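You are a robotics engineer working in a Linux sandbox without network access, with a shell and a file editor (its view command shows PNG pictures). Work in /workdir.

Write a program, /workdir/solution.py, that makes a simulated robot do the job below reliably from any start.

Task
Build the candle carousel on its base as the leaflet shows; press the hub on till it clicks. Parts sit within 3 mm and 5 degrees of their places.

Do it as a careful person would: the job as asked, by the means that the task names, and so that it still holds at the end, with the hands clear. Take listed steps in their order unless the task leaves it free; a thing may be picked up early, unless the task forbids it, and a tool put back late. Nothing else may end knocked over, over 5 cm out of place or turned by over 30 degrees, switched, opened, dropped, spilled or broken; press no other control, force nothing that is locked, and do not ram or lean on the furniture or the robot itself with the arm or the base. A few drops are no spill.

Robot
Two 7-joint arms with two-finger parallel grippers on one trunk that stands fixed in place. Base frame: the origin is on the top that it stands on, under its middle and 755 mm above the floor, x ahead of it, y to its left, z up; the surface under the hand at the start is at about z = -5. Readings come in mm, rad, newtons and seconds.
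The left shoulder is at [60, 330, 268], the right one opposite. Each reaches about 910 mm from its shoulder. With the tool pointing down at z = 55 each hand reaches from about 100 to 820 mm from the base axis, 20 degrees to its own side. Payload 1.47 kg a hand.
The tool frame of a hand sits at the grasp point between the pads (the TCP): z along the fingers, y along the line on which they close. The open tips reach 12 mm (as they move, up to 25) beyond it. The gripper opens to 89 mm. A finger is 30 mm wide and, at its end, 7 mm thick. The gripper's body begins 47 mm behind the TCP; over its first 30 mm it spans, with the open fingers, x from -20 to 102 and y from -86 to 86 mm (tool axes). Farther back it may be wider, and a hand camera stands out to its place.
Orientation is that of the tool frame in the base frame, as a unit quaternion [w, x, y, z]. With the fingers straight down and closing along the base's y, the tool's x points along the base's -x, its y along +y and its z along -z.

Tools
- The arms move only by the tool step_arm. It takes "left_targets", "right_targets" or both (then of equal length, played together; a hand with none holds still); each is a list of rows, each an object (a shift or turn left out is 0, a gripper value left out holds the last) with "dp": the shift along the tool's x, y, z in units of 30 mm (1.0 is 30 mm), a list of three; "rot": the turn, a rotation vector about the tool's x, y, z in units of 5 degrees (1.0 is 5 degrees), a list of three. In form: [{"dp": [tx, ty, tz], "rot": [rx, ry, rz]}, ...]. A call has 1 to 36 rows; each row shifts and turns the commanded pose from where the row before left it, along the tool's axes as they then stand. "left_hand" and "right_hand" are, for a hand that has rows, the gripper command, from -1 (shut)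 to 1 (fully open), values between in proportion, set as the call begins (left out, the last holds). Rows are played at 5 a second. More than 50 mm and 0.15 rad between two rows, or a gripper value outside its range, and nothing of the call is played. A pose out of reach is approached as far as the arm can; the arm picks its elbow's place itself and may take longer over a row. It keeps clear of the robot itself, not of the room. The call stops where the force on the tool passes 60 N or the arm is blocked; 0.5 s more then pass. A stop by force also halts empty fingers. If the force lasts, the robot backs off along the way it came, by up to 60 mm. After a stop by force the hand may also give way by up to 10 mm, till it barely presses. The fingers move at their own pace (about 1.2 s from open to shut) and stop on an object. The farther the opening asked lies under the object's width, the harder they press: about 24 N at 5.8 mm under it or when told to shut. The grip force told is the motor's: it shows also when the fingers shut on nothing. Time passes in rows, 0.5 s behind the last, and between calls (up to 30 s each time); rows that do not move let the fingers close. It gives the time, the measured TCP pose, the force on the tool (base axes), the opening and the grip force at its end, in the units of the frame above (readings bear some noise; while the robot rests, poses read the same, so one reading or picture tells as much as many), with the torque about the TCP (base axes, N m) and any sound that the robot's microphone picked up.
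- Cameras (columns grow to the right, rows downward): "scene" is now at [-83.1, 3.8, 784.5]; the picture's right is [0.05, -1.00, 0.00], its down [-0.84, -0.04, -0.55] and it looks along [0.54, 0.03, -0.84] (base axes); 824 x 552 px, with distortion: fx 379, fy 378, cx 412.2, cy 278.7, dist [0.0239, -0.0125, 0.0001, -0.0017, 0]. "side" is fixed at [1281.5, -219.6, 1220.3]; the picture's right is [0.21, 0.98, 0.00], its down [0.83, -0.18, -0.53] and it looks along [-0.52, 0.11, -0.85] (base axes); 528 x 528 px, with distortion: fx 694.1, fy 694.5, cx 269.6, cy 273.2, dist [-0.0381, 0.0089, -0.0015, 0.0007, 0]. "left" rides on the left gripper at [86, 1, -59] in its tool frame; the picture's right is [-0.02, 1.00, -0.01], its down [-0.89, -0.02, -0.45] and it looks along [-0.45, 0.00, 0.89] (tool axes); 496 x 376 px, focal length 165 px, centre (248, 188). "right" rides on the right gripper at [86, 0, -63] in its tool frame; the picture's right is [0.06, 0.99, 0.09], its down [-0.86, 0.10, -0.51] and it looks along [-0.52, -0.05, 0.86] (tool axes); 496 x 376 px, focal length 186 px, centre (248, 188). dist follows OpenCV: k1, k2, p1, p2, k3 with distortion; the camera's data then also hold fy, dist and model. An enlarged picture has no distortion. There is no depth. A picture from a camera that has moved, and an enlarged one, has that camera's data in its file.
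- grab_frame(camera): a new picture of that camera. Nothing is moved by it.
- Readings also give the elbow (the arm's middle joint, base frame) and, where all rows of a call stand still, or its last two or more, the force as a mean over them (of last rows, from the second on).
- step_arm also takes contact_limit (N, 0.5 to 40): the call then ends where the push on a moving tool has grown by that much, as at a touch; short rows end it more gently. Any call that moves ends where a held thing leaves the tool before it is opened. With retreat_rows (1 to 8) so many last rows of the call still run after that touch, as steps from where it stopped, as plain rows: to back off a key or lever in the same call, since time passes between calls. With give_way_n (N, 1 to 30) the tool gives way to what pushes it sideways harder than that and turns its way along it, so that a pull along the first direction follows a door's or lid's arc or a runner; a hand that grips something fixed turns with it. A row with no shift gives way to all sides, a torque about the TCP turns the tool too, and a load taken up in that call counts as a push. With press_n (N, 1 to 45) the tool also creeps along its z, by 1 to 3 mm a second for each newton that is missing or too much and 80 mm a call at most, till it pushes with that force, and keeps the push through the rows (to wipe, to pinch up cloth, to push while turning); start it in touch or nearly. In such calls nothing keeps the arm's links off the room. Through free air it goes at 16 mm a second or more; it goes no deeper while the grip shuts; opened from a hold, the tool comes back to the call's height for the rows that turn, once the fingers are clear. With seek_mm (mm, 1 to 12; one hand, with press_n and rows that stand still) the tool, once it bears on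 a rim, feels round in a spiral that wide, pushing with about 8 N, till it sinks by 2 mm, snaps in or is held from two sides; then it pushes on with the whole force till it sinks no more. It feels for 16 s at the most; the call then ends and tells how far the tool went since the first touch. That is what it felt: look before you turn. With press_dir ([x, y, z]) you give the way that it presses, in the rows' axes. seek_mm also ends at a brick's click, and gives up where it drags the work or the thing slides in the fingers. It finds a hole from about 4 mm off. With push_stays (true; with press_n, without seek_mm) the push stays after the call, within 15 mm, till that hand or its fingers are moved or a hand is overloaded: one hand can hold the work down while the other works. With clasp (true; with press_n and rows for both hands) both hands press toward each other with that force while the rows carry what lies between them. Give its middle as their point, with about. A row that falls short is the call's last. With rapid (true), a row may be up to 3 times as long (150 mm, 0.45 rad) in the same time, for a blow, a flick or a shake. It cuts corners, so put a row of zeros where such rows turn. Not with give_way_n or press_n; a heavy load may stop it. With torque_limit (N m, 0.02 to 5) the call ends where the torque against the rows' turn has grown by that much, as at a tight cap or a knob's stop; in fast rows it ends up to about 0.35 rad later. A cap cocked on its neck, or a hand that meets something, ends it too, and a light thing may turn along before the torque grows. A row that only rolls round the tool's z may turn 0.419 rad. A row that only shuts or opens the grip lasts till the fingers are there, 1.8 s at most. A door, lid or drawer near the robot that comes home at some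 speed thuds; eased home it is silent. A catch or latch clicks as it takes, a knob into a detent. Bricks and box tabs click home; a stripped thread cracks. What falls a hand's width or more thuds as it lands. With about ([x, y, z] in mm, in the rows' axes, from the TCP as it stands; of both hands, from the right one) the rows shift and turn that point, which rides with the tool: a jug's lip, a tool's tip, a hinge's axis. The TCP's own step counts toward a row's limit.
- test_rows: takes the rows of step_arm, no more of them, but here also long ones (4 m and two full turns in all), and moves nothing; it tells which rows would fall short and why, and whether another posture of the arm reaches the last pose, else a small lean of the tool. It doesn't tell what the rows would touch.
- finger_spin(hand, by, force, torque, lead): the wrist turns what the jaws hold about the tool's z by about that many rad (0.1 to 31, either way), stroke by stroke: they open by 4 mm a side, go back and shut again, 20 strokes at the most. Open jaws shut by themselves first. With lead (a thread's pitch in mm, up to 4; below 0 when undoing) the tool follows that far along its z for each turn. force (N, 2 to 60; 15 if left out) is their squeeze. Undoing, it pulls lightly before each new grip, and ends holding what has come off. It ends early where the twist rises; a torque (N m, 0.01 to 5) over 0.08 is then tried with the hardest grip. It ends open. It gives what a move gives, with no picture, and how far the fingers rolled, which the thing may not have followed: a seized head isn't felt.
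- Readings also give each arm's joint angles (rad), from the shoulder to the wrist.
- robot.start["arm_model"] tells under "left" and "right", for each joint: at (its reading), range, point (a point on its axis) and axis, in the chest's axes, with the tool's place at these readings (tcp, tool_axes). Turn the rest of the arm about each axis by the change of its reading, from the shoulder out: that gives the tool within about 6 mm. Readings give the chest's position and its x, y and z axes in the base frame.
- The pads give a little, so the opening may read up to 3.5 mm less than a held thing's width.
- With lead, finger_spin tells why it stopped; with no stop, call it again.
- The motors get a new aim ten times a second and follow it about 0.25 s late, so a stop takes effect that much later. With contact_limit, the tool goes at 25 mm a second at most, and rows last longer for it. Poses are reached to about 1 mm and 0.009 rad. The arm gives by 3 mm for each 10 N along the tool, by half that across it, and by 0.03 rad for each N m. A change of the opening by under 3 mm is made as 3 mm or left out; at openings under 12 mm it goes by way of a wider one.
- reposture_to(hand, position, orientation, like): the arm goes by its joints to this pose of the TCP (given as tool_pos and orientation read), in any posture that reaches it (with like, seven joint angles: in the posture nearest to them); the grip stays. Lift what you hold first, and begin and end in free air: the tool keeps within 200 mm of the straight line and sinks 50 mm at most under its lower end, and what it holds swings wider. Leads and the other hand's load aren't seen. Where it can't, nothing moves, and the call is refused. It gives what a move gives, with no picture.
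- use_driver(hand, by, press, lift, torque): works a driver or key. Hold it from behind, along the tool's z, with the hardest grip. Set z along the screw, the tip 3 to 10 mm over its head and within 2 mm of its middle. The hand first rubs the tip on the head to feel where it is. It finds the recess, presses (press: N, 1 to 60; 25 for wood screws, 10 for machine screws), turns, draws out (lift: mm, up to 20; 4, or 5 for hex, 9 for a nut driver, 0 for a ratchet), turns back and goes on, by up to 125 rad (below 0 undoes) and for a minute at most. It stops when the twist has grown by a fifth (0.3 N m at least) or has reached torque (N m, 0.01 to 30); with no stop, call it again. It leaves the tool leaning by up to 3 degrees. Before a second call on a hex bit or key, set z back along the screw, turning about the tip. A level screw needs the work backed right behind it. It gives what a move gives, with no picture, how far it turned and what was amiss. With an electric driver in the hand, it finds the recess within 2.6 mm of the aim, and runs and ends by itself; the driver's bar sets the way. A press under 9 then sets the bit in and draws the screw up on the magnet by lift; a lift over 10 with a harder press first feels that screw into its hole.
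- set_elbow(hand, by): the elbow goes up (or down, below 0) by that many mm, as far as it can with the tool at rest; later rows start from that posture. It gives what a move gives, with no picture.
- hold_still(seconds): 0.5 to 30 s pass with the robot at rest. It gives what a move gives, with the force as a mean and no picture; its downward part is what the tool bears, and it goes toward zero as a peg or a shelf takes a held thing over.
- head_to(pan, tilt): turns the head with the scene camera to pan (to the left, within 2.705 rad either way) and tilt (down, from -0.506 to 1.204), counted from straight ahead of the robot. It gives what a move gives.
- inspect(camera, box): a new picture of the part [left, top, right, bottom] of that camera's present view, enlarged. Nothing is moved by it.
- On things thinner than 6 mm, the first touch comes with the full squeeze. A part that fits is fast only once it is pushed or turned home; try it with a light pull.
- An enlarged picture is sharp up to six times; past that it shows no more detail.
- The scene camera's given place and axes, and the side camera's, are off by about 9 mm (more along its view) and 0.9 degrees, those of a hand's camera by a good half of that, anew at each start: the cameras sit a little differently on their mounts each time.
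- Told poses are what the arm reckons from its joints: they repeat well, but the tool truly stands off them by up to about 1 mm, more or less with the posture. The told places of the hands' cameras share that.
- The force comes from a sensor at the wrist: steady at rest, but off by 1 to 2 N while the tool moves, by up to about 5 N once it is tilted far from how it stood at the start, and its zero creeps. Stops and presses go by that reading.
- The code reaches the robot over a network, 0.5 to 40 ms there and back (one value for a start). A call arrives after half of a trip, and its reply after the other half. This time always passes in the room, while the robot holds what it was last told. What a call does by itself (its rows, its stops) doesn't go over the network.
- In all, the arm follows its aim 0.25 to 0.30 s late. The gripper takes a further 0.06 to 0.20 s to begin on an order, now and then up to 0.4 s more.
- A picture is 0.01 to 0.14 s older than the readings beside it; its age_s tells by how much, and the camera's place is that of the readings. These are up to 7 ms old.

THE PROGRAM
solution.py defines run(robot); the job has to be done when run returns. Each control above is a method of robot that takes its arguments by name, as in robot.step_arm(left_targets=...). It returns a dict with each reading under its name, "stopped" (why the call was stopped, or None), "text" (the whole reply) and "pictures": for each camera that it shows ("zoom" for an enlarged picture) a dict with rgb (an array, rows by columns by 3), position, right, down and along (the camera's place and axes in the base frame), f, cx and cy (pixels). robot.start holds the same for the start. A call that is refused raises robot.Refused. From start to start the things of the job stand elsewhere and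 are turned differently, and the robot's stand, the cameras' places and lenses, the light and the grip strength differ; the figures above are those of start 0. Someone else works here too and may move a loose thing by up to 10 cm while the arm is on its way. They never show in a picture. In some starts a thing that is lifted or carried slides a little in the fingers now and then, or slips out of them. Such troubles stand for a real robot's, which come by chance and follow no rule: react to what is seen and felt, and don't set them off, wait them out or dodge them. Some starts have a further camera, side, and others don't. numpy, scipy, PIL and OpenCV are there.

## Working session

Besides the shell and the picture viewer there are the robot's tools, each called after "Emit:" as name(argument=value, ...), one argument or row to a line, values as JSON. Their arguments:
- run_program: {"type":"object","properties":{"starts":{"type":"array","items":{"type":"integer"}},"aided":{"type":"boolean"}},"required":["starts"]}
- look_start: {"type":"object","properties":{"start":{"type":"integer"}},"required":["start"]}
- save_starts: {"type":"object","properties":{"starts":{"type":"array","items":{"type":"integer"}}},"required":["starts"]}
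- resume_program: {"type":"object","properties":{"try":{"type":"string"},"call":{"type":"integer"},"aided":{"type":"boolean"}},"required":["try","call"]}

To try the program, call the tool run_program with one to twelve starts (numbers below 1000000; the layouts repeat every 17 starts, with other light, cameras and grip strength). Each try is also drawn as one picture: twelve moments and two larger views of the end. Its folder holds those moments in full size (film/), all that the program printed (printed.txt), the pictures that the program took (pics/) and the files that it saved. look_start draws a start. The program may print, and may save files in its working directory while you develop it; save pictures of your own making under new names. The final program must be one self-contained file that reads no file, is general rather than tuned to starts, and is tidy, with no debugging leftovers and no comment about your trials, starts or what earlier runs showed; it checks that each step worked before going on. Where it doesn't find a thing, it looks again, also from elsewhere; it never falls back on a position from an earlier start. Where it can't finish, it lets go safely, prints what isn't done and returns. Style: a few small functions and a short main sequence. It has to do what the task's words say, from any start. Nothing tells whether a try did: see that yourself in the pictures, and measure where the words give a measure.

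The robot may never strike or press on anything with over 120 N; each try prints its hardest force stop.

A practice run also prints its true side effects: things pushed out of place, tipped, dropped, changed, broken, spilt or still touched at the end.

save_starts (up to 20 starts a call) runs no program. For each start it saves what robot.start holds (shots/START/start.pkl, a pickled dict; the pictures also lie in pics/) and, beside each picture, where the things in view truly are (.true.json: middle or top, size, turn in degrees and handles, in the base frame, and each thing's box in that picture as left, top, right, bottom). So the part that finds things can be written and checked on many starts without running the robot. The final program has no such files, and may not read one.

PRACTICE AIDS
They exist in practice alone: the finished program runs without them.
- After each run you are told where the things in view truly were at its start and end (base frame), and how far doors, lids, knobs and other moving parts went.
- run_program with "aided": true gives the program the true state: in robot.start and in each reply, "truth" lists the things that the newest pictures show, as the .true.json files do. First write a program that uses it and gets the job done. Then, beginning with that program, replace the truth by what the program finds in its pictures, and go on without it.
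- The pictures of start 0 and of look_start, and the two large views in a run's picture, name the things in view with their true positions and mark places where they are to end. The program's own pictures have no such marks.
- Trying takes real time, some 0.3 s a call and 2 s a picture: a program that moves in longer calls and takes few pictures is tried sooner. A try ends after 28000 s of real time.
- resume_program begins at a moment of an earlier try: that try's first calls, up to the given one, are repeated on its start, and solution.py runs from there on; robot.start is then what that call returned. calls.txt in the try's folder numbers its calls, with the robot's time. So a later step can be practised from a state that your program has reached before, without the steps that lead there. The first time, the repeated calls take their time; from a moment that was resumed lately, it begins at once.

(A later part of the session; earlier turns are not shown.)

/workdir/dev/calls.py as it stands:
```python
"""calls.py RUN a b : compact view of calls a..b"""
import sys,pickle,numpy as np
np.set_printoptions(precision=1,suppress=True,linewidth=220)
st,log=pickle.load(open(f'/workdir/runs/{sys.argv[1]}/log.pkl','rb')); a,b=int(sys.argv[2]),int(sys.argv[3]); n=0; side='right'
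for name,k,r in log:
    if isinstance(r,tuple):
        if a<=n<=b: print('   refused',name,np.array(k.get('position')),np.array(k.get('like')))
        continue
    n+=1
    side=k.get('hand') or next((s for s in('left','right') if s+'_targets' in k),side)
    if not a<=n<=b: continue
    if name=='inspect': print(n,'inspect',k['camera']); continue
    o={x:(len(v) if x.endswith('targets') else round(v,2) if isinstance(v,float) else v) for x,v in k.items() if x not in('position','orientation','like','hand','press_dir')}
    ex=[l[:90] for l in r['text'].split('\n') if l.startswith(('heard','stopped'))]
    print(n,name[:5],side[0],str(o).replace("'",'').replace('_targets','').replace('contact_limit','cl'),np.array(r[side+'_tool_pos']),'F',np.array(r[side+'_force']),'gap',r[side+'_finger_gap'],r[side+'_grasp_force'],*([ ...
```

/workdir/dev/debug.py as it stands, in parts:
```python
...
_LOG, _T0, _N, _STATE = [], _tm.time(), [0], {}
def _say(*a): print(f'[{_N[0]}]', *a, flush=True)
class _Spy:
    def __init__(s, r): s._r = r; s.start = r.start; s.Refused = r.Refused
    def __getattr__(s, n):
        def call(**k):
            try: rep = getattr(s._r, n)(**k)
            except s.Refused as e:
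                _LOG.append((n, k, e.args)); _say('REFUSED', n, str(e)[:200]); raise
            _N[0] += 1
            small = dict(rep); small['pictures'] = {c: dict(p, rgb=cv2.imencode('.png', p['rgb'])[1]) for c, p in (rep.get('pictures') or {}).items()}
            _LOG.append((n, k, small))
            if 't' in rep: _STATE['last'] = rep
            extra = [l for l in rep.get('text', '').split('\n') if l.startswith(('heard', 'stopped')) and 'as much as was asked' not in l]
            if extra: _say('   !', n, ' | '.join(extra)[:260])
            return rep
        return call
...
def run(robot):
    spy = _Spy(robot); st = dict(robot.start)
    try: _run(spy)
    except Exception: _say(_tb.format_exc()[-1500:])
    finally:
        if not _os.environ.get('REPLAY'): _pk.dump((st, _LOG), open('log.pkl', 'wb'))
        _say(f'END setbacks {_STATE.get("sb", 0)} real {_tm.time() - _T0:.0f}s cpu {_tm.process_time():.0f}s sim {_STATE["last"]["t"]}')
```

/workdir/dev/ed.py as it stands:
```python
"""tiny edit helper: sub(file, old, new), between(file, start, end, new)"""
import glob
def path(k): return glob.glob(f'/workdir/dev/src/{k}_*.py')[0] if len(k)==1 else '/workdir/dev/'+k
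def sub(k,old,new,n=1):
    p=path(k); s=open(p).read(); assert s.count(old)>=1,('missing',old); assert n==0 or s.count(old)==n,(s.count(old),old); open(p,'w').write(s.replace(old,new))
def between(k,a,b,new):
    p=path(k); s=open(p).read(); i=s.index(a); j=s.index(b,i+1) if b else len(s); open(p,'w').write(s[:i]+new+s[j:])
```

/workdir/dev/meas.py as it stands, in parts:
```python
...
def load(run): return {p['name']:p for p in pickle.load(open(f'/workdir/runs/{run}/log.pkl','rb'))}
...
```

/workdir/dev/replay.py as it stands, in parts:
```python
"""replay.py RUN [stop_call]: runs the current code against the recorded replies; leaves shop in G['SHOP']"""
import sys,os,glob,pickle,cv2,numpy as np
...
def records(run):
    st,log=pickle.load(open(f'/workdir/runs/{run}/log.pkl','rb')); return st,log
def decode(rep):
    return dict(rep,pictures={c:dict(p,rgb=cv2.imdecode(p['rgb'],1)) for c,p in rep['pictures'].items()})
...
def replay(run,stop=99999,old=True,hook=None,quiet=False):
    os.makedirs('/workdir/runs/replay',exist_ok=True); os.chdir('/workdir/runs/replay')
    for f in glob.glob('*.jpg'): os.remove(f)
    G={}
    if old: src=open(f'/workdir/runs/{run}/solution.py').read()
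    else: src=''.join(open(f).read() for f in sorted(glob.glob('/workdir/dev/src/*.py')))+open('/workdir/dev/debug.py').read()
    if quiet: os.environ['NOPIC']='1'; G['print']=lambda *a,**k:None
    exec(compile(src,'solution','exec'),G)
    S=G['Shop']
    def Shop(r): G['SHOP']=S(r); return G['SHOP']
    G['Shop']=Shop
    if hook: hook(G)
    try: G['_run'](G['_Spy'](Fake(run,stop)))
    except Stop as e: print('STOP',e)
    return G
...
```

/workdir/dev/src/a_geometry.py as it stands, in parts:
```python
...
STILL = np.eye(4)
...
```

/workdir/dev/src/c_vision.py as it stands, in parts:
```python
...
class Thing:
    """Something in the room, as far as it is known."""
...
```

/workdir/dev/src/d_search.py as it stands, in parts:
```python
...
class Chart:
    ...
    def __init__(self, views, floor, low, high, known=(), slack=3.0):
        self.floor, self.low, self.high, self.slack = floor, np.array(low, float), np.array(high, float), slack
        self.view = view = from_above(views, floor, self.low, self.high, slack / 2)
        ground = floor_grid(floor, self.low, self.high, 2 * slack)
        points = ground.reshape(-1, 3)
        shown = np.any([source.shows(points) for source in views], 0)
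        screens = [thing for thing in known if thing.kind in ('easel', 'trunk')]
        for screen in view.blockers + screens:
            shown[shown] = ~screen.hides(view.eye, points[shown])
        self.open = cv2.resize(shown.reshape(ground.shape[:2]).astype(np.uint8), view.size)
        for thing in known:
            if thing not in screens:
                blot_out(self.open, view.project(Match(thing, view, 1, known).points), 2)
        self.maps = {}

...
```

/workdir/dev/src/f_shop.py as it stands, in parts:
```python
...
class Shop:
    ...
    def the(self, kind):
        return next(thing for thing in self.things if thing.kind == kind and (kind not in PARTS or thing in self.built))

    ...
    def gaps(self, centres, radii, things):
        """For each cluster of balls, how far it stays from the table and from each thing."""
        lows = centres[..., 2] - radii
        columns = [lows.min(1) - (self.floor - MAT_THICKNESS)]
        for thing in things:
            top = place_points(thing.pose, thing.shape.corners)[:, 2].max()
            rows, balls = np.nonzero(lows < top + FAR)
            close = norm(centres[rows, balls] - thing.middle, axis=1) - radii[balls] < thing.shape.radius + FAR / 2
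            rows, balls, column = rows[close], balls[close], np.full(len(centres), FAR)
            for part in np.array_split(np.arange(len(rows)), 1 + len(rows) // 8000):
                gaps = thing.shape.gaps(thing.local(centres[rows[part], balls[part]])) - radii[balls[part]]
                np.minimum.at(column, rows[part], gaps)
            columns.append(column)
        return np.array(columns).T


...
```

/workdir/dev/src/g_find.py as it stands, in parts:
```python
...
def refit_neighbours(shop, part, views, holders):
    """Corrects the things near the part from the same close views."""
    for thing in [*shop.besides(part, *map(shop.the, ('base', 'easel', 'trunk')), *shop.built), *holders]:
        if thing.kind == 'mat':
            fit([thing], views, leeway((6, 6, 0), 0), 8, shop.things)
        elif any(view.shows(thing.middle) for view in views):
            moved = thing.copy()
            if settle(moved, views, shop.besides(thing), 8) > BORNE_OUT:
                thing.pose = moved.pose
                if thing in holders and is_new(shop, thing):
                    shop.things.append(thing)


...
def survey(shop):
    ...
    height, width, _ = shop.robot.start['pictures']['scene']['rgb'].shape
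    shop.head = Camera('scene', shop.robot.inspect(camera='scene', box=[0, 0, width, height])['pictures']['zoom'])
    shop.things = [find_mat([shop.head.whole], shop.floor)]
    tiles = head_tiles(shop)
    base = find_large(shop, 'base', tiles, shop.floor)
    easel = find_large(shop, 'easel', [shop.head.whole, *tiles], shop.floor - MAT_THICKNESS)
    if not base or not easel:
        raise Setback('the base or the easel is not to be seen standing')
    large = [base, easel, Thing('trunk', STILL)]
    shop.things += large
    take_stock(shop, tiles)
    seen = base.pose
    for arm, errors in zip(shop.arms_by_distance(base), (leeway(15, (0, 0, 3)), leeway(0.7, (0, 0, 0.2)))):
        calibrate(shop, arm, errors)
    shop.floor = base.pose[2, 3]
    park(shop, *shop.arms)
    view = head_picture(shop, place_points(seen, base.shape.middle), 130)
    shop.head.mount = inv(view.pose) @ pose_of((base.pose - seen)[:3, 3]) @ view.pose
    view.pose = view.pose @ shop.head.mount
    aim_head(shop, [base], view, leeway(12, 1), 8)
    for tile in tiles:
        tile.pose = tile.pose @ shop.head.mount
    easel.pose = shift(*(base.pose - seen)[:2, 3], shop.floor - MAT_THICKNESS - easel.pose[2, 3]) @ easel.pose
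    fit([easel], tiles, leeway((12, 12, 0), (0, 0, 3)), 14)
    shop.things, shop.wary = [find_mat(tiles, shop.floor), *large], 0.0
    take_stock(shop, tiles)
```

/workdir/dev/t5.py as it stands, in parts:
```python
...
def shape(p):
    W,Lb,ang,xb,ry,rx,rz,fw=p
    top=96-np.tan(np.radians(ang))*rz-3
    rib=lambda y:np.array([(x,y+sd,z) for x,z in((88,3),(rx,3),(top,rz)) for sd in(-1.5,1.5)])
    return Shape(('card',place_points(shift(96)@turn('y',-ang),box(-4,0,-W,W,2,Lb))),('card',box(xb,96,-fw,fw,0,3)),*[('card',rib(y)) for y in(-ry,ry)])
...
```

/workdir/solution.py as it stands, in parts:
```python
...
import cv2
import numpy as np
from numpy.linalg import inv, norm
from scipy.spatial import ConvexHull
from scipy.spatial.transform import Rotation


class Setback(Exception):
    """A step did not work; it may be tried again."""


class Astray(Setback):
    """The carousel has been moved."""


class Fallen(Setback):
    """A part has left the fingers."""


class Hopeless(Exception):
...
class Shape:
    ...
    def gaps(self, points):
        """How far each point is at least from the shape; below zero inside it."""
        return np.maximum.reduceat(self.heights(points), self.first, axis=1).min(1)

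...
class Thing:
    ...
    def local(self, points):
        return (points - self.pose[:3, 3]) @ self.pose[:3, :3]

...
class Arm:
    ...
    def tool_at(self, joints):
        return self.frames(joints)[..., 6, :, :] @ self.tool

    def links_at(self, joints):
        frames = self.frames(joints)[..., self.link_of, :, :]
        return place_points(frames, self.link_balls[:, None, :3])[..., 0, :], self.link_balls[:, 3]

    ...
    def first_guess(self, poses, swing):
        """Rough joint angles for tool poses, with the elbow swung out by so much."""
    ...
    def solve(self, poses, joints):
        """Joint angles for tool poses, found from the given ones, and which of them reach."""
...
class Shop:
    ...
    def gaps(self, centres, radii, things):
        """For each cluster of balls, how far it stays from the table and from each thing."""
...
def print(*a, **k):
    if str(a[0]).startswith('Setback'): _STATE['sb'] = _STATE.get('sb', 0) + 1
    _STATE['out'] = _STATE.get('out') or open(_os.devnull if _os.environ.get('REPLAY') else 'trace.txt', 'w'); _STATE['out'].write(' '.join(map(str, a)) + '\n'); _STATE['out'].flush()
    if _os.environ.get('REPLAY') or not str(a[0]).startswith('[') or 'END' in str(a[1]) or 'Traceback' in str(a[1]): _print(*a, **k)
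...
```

```bash
cd /workdir/dev; python - <<'E'
from ed import *
sub('debug.py',"""            _LOG.append((n, k, small))
""","""            _keep((n, k, small))
""")
sub('debug.py',"_LOG.append((n, k, e.args))","_keep((n, k, e.args))")
sub('debug.py',"class _Spy:","""def _keep(x):
    if not _os.environ.get('REPLAY'):
        with open(f'log{_N[0] // 100:02d}.pk', 'ab') as f: _pk.dump(x, f)
class _Spy:""")
sub('debug.py',"""        if not _os.environ.get('REPLAY'): _pk.dump((st, _LOG), open('log.pkl', 'wb'))
""","")
sub('debug.py',"st = dict(robot.start)","_keep(dict(robot.start))")
sub('replay.py',"""    st,log=pickle.load(open(f'/workdir/runs/{run}/log.pkl','rb')); return st,log
""","""    if os.path.exists(f'/workdir/runs/{run}/log.pkl'): return pickle.load(open(f'/workdir/runs/{run}/log.pkl','rb'))
    L=[]
    for p in sorted(glob.glob(f'/workdir/runs/{run}/log*.pk')):
        with open(p,'rb') as f:
            while f.peek(1): L.append(pickle.load(f))
    return L[0],L[1:]
""")
sub('calls.py',"st,log=pickle.load(open(f'/workdir/runs/{sys.argv[1]}/log.pkl','rb'));","from replay import records\nst,log=records(sys.argv[1]);")
E
cat > tt.sh <<'E'
#!/bin/bash
# tt.sh RUN from to [grep -v pattern]: trace lines between call numbers
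awk -v a=$2 -v b=$3 '/^\[/{n=substr($1,2)+0} n>=a&&n<=b' /workdir/runs/$1/trace.txt | grep -v "${4:-zzzz}" | sed -e 's/  */ /g; s/\[ /[/g; s/ \]/]/g; s/spin.roll.pitch/srp/; s/contact moved/mv/; s/\([0-9]\)\. /\1 /g; s/\([0-9]\)\.\]/\1]/g' | cut -c1-190
E
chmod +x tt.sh
./tt.sh 020_start3 50 130; echo; ./tt.sh 020_start4 88 125; python calls.py 020_start4 108 116 q
```

```text
[57] calibrated left [6.29 -2.6 5.89] [0.08 0.17 0.66] base [463.6 -70.8 30.6] ypr[130.6 -0 -0] s0.80
[60] head [-0.1 1.53 4.26] [-0 0 -0] tiles 6 stock trun0.00
[87] study turntable [205 144.4 70.3] ypr[-177.8 -0.1 -0.2] s0.74 -> turntable [206 142.7 71.6] ypr[-132.3 0.3 -0.2] s0.73 1.8s
[87] plan 2.0 right at[0 0 81] srp[-120 0 0] early0.0 lean0 0.3s
[97] held turntable [205.9 142.3 71.5] ypr[-132.9 0.4 -0.2] s0.73 gap 18.1 off [-0.2 0.3 0.5] q [1.25 0.25 0.02 2.12 -0 0.77 -1.65]
[104] in hand s0.80 [0.76, 0.0] mv [0.6 0.02 -0.1] rot [0.3 0.8 1.2] lean 0 q [0.64 0.11 -0.07 2.11 0.01 0.93 -0.67]
[107] down 4 stop [0.19 0.13 1.02] F [-0.2 -0.1 0.2]
[113] confirm turntable True [0.81, 0.0]

[88] held turntable [351.1 272.6 79.3] ypr[-147.3 0 -0] s0.75 gap 18.0 off [-0.3 -0.5 -0.1] q [0.23 -0.18 0.01 2.57 -0.07 1 -0.19]
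[94] in hand s0.70 [0.66, 0.0] mv [0.06 -0.02 -0.9] rot [0 0.1 0] lean 15 q [0.82 0.53 0.04 1.52 -0.32 1.06 -1.65]
[97] down 4 stop [0.34 0.47 1.1] F [0.5 0.5 0]
[103] confirm turntable True [0.76, 0.0]
[124] study snowman [527 97.1 21.5] ypr[-169.2 85.3 -180] s0.66 -> snowman [527 96.5 23.7] ypr[-169.5 84.1 -180] s0.50 1.6s
[124] plan 5.6 left at[0 0 47] srp[-0 0 70] early0.0 lean26 0.2s
108 inspect scene
109 repos r {} [ 690.3 -369.2  219.5] F [-0.1  0.   0.2] gap 88.8 0.0 q [0.12, 0.51, -0.01, 1.45, -0.55, 1.18, -0.13]
110 hold_ r {seconds: 0.5} [ 690.3 -369.4  219.3] F [-0.2 -0.1  0.2] gap 88.8 0.1 q [0.12, 0.51, -0.01, 1.45, -0.55, 1.18, -0.13]
111 inspect right
112 repos r {} [ 615.3 -174.   265.3] F [ 0.1 -0.7  0.2] gap 88.8 0.1 q [0.4, 0.26, 0.0, 1.66, -0.39, 1.15, 0.14]
113 hold_ r {seconds: 0.5} [ 615.  -174.4  264.8] F [ 0.  -0.2  0. ] gap 88.8 0.0 q [0.4, 0.26, 0.0, 1.66, -0.39, 1.15, 0.14]
114 inspect right
115 repos r {} [491.7  71.7 264.2] F [-0.1  0.  -0.5] gap 88.8 0.2 q [0.85, 0.29, 0.02, 1.62, -0.39, 1.14, 0.09]
116 hold_ r {seconds: 0.5} [493.   71.6 264.2] F [ 0.  -0.2  0. ] gap 88.8 0.1 q [0.85, 0.3, 0.03, 1.62, -0.39, 1.14, 0.09]
```

```bash
cd /workdir/dev; python when.py 020_start3 post 100 | grep '^>' | tail -12; python calls.py 020_start3 70 82 q | cut -c1-170
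```

```text
>[]
>[]
70 repos r {} [ 608.4 -107.2  260. ] F [ 0.1  0.1 -0.3] gap 88.8 0.1 q [0.48, 0.18, 0.01, 1.84, -0.48, 0.86, -0.19]
71 hold_ r {seconds: 0.5} [ 608.3 -107.1  260.1] F [ 0.   0.2 -0.2] gap 88.8 0.1 q [0.48, 0.18, 0.01, 1.84, -0.48, 0.86, -0.19]
72 inspect right
73 repos r {} [502.1 -40.  293.2] F [ 0.1  0.3 -0.4] gap 88.8 0.1 q [0.51, -0.08, 0.08, 2.05, -0.07, 0.83, 0.07]
74 hold_ r {seconds: 0.5} [503.2 -40.2 293.2] F [-0.1  0.  -0.2] gap 88.8 0.0 q [0.51, -0.07, 0.08, 2.04, -0.06, 0.84, 0.07]
75 inspect right
76 repos r {} [ 565.1 -134.9  624. ] F [-0.5  0.1  0. ] gap 88.8 0.0 q [0.52, -0.18, -0.14, 1.47, -0.01, 1.02, 0.02]
77 repos r {} [ 442.5 -334.9  888.6] F [-0.4  0.2 -0.2] gap 88.8 0.1 q [0.7, -0.31, -0.5, 0.91, -0.01, 1.19, 0.0]
78 repos l {} [528.2 138.  583.5] F [-0.6 -0.3  0.1] gap 88.8 0.0 q [0.72, -0.19, -0.29, 1.45, -0.04, 1.26, 0.04]
79 repos l {} [412.7  81.6 270.8] F [-0.4 -0.6  0.1] gap 88.8 0.0 q [0.77, -0.06, -0.14, 1.96, -0.03, 1.35, 0.07]
80 hold_ l {seconds: 0.5} [412.9  81.5 271.1] F [-0.2 -0.4  0. ] gap 88.8 0.0 q [0.77, -0.06, -0.14, 1.96, -0.03, 1.36, 0.07]
81 inspect left
82 repos l {} [279.2 105.7 207.5] F [-0.1 -0.9 -0.2] gap 88.8 0.1 q [0.81, -0.19, -0.05, 2.28, 0.04, 1.43, 0.18]
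```

```bash
cd /workdir/dev; python - <<'E'
from ed import *
sub('g','''    large = [base, easel, Thing('trunk', STILL)]
    shop.things += large
''','''    shop.things += [base, easel]
''')
sub('g','*large], 0.0','base, easel], 0.0')
sub('g',"""*map(shop.the, ('base', 'easel', 'trunk'))""","""shop.the('base'), shop.the('easel')""")
sub('d',"thing.kind in ('easel', 'trunk')]","thing.kind == 'easel']")
sub('f','''how far it stays from the table and from each thing."""
        lows''','''how far it stays from the table, from the trunk and from each thing."""
        lows''')
sub('f',"        for thing in things:\n            top","        for thing in [Thing('trunk', STILL), *things]:\n            top")
E
./tt.sh 020_start4 124 135 | head -5; python calls.py 020_start4 130 134 q | cut -c1-170 | uniq | head -12; ./tt.sh 020_start9 540 700 | grep -v REFUSED| uniq | tail -14
```

```text
[124] study snowman [527 97.1 21.5] ypr[-169.2 85.3 -180] s0.66 -> snowman [527 96.5 23.7] ypr[-169.5 84.1 -180] s0.50 1.6s
[124] plan 5.6 left at[0 0 47] srp[-0 0 70] early0.0 lean26 0.2s
[131] held snowman [527 96.6 23.6] ypr[-169.1 84.1 -179.7] s0.50 gap 20.4 off [-0.1 0.7 0.6] q [0.34 0.79 0.01 1.43 0.22 1.33 0.44]
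[134] REFUSED reposture_to it found no way there; nothing moved
Setback: the left arm cannot go there: it found no way there; nothing moved.
130 step_ l {left: 5, cl: 6} [550.9 101.6  41.3] F [ 0.4 -0.2 -0.8] gap 30.0 0.1 q [0.34, 0.79, 0.01, 1.43, 0.22, 1.34, 0.44]
131 step_ l {left: 1, left_hand: -1.0} [550.9 101.7  41.2] F [ 0.7 -0.2 -0.8] gap 20.4 26.2 q [0.34, 0.79, 0.01, 1.43, 0.22, 1.34, 0.44]
132 step_ l {left: 5, cl: 15} [550.7 101.7  58.2] F [ 0.6 -0.3 -1.2] gap 20.4 26.4 q [0.34, 0.76, 0.01, 1.43, 0.22, 1.37, 0.44]
133 step_ l {left: 4} [551.2 101.8 101.6] F [ 0.9 -0.1 -1.2] gap 20.4 26.3 q [0.33, 0.7, 0.01, 1.39, 0.21, 1.45, 0.46]
134 repos l {} [550.9 101.5 151.4] F [ 0.6  0.  -0.6] gap 20.4 25.7 q [0.33, 0.65, 0.01, 1.33, 0.21, 1.56, 0.48]
   refused reposture_to [521.2 -47.4 122.5] [ 0.3  0.6  0.   1.8  1.4  1.3 -2.4]
   refused reposture_to [557.   88.  128.5] [ 0.   0.6  0.   1.8  1.2  1.4 -2.4]
Setback: the fingers met something on the way to the vane.
[602] study vane [746.6 -182.7 24.6] ypr[-41.4 3.3 1.3] s0.80 -> vane [746.7 -182.8 24.5] ypr[-41.3 3.2 1.2] s0.86 1.7s
[602] plan 7.1 right at[20 0 6] srp[-0 0 -0] early0.0 lean3 0.2s
[608] ! step_arm stopped in row 6 (right hand): the arm was blocked (upper arm on something outside); the commanded pose is now the measured one
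Setback: the fingers met something on the way to the vane.
[615] study vane [746.7 -182.8 24.5] ypr[-41.3 3.3 1.1] s0.86 -> vane [746.6 -182.8 24.5] ypr[-41.3 3.3 1.2] s0.88 1.6s
[615] plan 7.1 right at[20 0 6] srp[-0 0 -0] early0.0 lean3 0.2s
[622] held vane [746.5 -182.8 24.5] ypr[-41.3 3.3 1.3] s0.88 gap 12.1 off [0.6 -0.1 2.7] q [0.2 0.99 0.04 1.04 0.02 1.12 -2.21]
[623] ! step_arm stopped in row 2 (right hand): the arm was blocked (upper arm on something outside); the commanded pose is now the measured one
Setback: there is no clear way for the right arm.
Stopped: too many setbacks. Not built in: vane, vane, vane, vane, vane, vane.
Setback: there is no clear way for the right arm.
Setback: the right arm cannot go there: it found no way there; nothing moved.
[624] END setbacks 11 real 1236s cpu 208s sim 890.2
```

```bash
cd /workdir/dev; cat > r1.py <<'E'
from replay import *
G=replay('018_start9',70,True,None,True); sh=G['SHOP']; a=sh.arms[0]; e=sh.the('easel'); globals().update({k:v for k,v in G.items() if k[0]!='_' and k!='print'})
q=np.array([0.2,0.99,0.04,1.04,0.02,1.12,-2.21]); c,r=a.links_at(q); g=e.shape.gaps(e.local(c))-r; i=g.argsort()[:4]; print('>',g[i],a.link_of[i],c[i].round().tolist())
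T=a.tool_at(q)[None]
for sw in (-1.2,-.9,-.6,-.3,0,.3,.6,.9,1.2):
    j,ok=a.solve(T,a.first_guess(T,sw)); print('>',sw,ok,j,sh.gaps(*a.links_at(j),[e])[:,-1])
a=sh.arms[1]; P=np.linspace([0.33,0.65,0.01,1.33,0.21,1.56,0.48],[0.3,0.6,0,1.8,1.4,1.3,-2.4],6); print('>',a.tool_at(P)[:,:3,3].round().tolist(), a.tool_at(P)[-1,:3,:3].round(2).tolist(),a.limits.tolist())
E
python r1.py | grep '^>'
python - <<'E'
from replay import records
st,log=records('020_start4')
ks=[k for n,k,r in log if isinstance(r,tuple)][:2]
open('/workdir/solution.py','w').write('K='+repr(ks)+'''
import numpy as np
from scipy.spatial.transform import Rotation as R
def run(robot):
    s=robot.start; home=dict(hand='left',position=list(s['left_tool_pos']),orientation=list(s['left_orientation']),like=list(s['left_joint angles']))
    def go(name,back=True,**k):
        try:
            r=robot.reposture_to(**k); print(name,'ok',r['t'],r['left_tool_pos'],r['left_joint angles'],r['stopped'])
            if back: go(' back',False,**home)
            return True
        except robot.Refused as e: print(name,'refused',e)
    k=K[1]
    for dz in (20,50,100,200):
        if go(f'dz{dz}',False,**dict(k,position=list(np.add(k['position'],(0,0,dz))))): break
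    go('then down',False,**k)
    go('then other up',False,**dict(K[0],position=list(np.add(K[0]['position'],(0,0,100)))))
    go('then other',False,**K[0])
''')
E
```

```text
> [ 9.1   9.33 14.47 16.89] [1 1 1 1] [[69.0, -252.0, 284.0], [93.0, -250.0, 300.0], [117.0, -249.0, 315.0], [44.0, -254.0, 268.0]]
> -1.2 [ True] [[ 0.72  1.32 -1.2   0.97  1.19  1.45 -2.6 ]] [-4.4]
> -0.9 [ True] [[ 0.64  1.18 -0.9   0.99  0.9   1.32 -2.54]] [4.9]
> -0.6 [ True] [[ 0.53  1.08 -0.6   1.01  0.62  1.22 -2.45]] [11.24]
> -0.3 [ True] [[ 0.38  1.01 -0.3   1.03  0.34  1.15 -2.35]] [11.5]
> 0 [ True] [[ 0.22  0.99  0.    1.04  0.06  1.12 -2.23]] [9.67]
> 0.3 [ True] [[ 0.06  1.01  0.3   1.04 -0.22  1.13 -2.1 ]] [4.59]
> 0.6 [ True] [[-0.09  1.08  0.6   1.02 -0.51  1.19 -1.99]] [-0.04]
> 0.9 [ True] [[-0.21  1.18  0.9   1.   -0.8   1.28 -1.89]] [-3.99]
> 1.2 [ True] [[-0.28  1.32  1.2   0.98 -1.1   1.41 -1.82]] [-8.69]
> [[553.0, 102.0, 153.0], [530.0, 58.0, 143.0], [516.0, 19.0, 143.0], [513.0, -12.0, 146.0], [520.0, -32.0, 151.0], [536.0, -41.0, 152.0]] [[-0.1, -0.97, -0.22], [-0.29, 0.24, -0.92], [0.95, -0.03, -0.31]] [[-3.05433, -2.02458, -3.05433, -0.05236, -3.05433, -1.65806, -3.05433], [3.05433, 2.05949, 3.05433, 3.15905, 3.05433, 3.10669, 3.05433]]
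```

Emit:
resume_program(
  try="020_start4",
  call=134,
)

```text
start 4: the program ran to its end; ended at 237 s after 6 calls; force stops 0; side effects: car snowman is still touched; picture: runs/021_start4/film.png
truly, at the start (base frame, mm): carousel base middle [515.0, -101.0, 35.0], turned 88.0 degrees; carousel turntable middle [351.0, 272.0, 79.0], turned -148.0 degrees; carousel fir middle [436.0, 49.0, 48.0], turned 8.0 degrees; carousel snowman middle [528.0, 96.0, 23.0], turned 121.0 degrees; tealight middle [675.0, -32.0, 18.0], turned 133.0 degrees; carousel post middle [395.0, 61.0, 77.0], turned 58.0 degrees; tealight middle [439.0, 214.0, 22.0], turned 3.0 degrees; carousel post middle [382.0, 129.0, 77.0], turned 100.0 degrees; carousel beam middle [600.0, 154.0, 24.0], turned 100.0 degrees; carousel vane middle [705.0, -208.0, 13.0], turned 100.0 degrees; carousel vane middle [569.0, -281.0, 28.0], turned -80.0 degrees; carousel vane middle [480.0, -297.0, 28.0], turned -80.0 degrees; carousel vane middle [705.0, -420.0, 16.0], turned 153.0 degrees; carousel vane middle [595.0, -424.0, 28.0], turned -80.0 degrees; carousel vane middle [506.0, -440.0, 28.0], turned -80.0 degrees; vane hub middle [512.0, 331.0, 36.0], turned 123.0 degrees
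truly, at the end (base frame, mm): carousel base middle [515.0, -100.0, 35.0], turned 88.0 degrees; carousel turntable middle [515.0, -100.0, 111.0], turned 87.0 degrees; carousel fir middle [435.0, 49.0, 48.0], turned 8.0 degrees; carousel snowman middle [515.0, -66.0, 100.0], turned -93.0 degrees; tealight middle [675.0, -32.0, 18.0], turned 132.0 degrees; carousel post middle [395.0, 61.0, 77.0], turned 47.0 degrees; tealight middle [439.0, 214.0, 22.0], turned 3.0 degrees; carousel post middle [382.0, 130.0, 77.0], turned 101.0 degrees; carousel beam middle [599.0, 154.0, 24.0], turned 100.0 degrees; carousel vane middle [705.0, -208.0, 13.0], turned 100.0 degrees; carousel vane middle [569.0, -281.0, 28.0], turned -80.0 degrees; carousel vane middle [480.0, -297.0, 28.0], turned -80.0 degrees; carousel vane middle [705.0, -420.0, 16.0], turned 153.0 degrees; carousel vane middle [594.0, -423.0, 28.0], turned -80.0 degrees; carousel vane middle [506.0, -439.0, 28.0], turned -80.0 degrees; vane hub middle [512.0, 331.0, 36.0], turned 123.0 degrees
dz20 refused it found no way there; nothing moved
dz50 refused it found no way there; nothing moved
dz100 ok 234.6 [557.4, 87.9, 229.0] [-0.059, 0.457, 0.119, 1.778, 1.127, 1.478, -2.243] None
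then down ok 235.5 [557.4, 87.8, 127.9] [0.019, 0.641, 0.037, 1.777, 1.171, 1.421, -2.419] None
then other up ok 236.5 [520.8, -47.3, 222.3] [0.262, 0.457, 0.068, 1.801, 1.285, 1.312, -2.215] None
then other ok 237.5 [521.5, -47.0, 122.7] [0.291, 0.648, 0.04, 1.789, 1.34, 1.271, -2.398] None
```

```bash
cd /workdir/dev; ./tt.sh 020_start6 660 720 | head -14; echo; ./tt.sh 020_start2 0 999 | grep -B3 "no grip" | head -5; echo; ./tt.sh 020_start0 0 999 | grep -B3 -A4 "Setback"; ls ../runs/020_start6 | grep study_vane | tr '\n' ' '
```

```text
[676] study vane [629.6 -374.2 11.9] ypr[-178.3 0.4 -15.5] s0.65 -> vane [630.1 -374.6 12.6] ypr[-177.4 -0 -17.7] s0.76 1.7s
[676] plan 5.9 right at[20 0 6] srp[-0 0 -0] early0.0 lean18 0.2s
[683] held vane [630.1 -374.5 12.7] ypr[-177.4 -0.1 -17.7] s0.76 gap 12.2 off [-1 -0.4 0.5] q [-0.2 0.72 0.02 1.59 0.35 0.94 -0.44]
[691] in hand s0.43 [0.43, 0.0] mv [0.24 0.06 -0.23] rot [0.6 0.6 0.4] lean 1 q [0.46 0.25 -0.01 1.71 0.01 1.19 2.37]
[694] down 4 stop [1.05 0.5 0.36] F [0.8 1.2 0.1]
[700] confirm vane True [0.67, 0.0]

[469] plan none {'right': 0, 'left': 0}
[469] detour inf None False 0.8s
[469] blocker None
Setback: no grip suits the tealight as it lies.
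--

[250] study tealight [588.8 19.8 26.3] ypr[32 84.7 180] s0.57 -> None 1.0s
[259] study tealight [379.1 235.2 25.8] ypr[18.5 1.1 0] s0.61 -> tealight [374.5 234.8 18] ypr[6.3 1.8 0] s0.59 1.2s
[259] plan 4.1 left at[0 0 17.5] srp[-0 0 -15] early3.8 lean17 0.5s
Setback: the fingers met something on the way to the tealight.
[272] study tealight [374.5 234.7 17.9] ypr[6.3 1.4 0.3] s0.59 -> tealight [374.4 234.6 18] ypr[26.2 1.7 0] s0.59 1.4s
[272] plan 4.1 left at[0 0 17.5] srp[-0 0 -15] early3.8 lean16 0.5s
[279] held tealight [374.5 234.7 18] ypr[26.2 1.4 0.2] s0.59 gap 37.2 off [0.4 0 0.6] q [0.12 0.11 0.17 2.48 -0.02 0.84 -0.02]
[285] in hand s0.63 [0.68, 0.0] mv [0.23 0.11 0.21] rot [0.5 0.1 -0] lean 15 q [0.58 0.63 0.01 1.56 0.27 1.09 1]
--
[597] study vane [677.1 -366.9 27.1] ypr[-59.7 3.4 1.2] s0.73 -> vane [677.7 -366.8 31.3] ypr[-59.7 3.4 -179.1] s0.78 1.6s
[597] plan inf right at[23 0 6] srp[180 0 -180] early0.0 lean3 0.0s
[597] detour inf right vane [472.4 124 16.4] ypr[-80 11 -30] s0.00 3.6s
Setback: no grip suits the vane as it lies.
[603] study vane [677.7 -366.8 31.3] ypr[-59.7 3.4 -179.1] s0.78 -> vane [677.4 -366.4 25.1] ypr[-59.7 3.5 0.9] s0.82 1.8s
[603] plan 4.5 right at[20 0 6] srp[-0 0 -0] early0.0 lean4 0.6s
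[610] held vane [677.4 -366.4 25.3] ypr[-59.7 3.4 0.8] s0.82 gap 12.0 off [0.3 0.3 0.1] q [-0.06 0.67 0.02 1.61 0.06 0.88 -2.18]
[618] in hand s0.64 [0.69, 0.0] mv [1.36 -0.1 -1.48] rot [1.8 -0.3 0.1] lean 0 q [0.56 0.06 0.1 1.96 -0.01 1.12 2.06]
d0554_study_vane.jpg d0591_study_vane.jpg d0635_study_vane.jpg d0676_study_vane.jpg d0722_study_vane.jpg d0729_study_vane.jpg d0736_study_vane.jpg d0743_study_vane.jpg d0750_study_vane.jpg d0757_study_vane.jpg d0764_study_vane.jpg d0771_study_vane.jpg 
```

```bash
cd /workdir && wc -l dev/src/*.py && cat dev/build.sh && ls dev runs
```

```text
  209 dev/src/a_geometry.py
   75 dev/src/b_parts.py
  215 dev/src/c_vision.py
  133 dev/src/d_search.py
  170 dev/src/e_arm.py
  128 dev/src/f_shop.py
  245 dev/src/g_find.py
  188 dev/src/h_plan.py
  407 dev/src/i_skills.py
 1770 total
#!/bin/bash
# build.sh [final]
cd /workdir/dev
if [ "$1" = final ]; then cat src/*.py > ../solution.py; else cat src/*.py debug.py > ../solution.py; fi
python -m py_compile ../solution.py && wc -l ../solution.py
dev:
all_truth.txt
big.pkl
build.sh
calls.py
debug.py
e1.py
e2.py
e3.py
e4.py
e5.py
e6.py
e7.py
e8.py
e9.py
ed.py
head_cal.pkl
kleft0.npy
kleft0b.npy
kright0.npy
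kright0b.npy
lay.py
lib.py
m0.png
m1.png
m1.py
m10.py
m11.py
m2.py
m3.py
m4.py
m5.py
m6.py
m7.py
m8.py
m9.py
meas.py
model.py
mont.py
r1.py
r2.py
replay.py
src
t1.py
t2.py
t3.py
t4.py
t5.py
t6.py
t7.py
t8.py
t8b.py
t9.py
tr.py
tt.sh
v-30.png
v.png
v2.png
v30.png
vs.py
when.py
x1.py
xlib.py

runs:
002_start1
003_start0
005_start0
006_start0
007_start0
008_start0
009_start0
010_start0
011_start0
012_start0
013_start0
014_start0
014_start1
014_start10
014_start11
014_start2
014_start3
014_start4
014_start5
014_start6
014_start7
014_start8
014_start9
015_start0
016_start1
017_start0
017_start1
017_start3
018_start1
018_start3
018_start5
018_start9
019_start9
020_start0
020_start2
020_start3
020_start4
020_start6
020_start9
021_start4
replay
```

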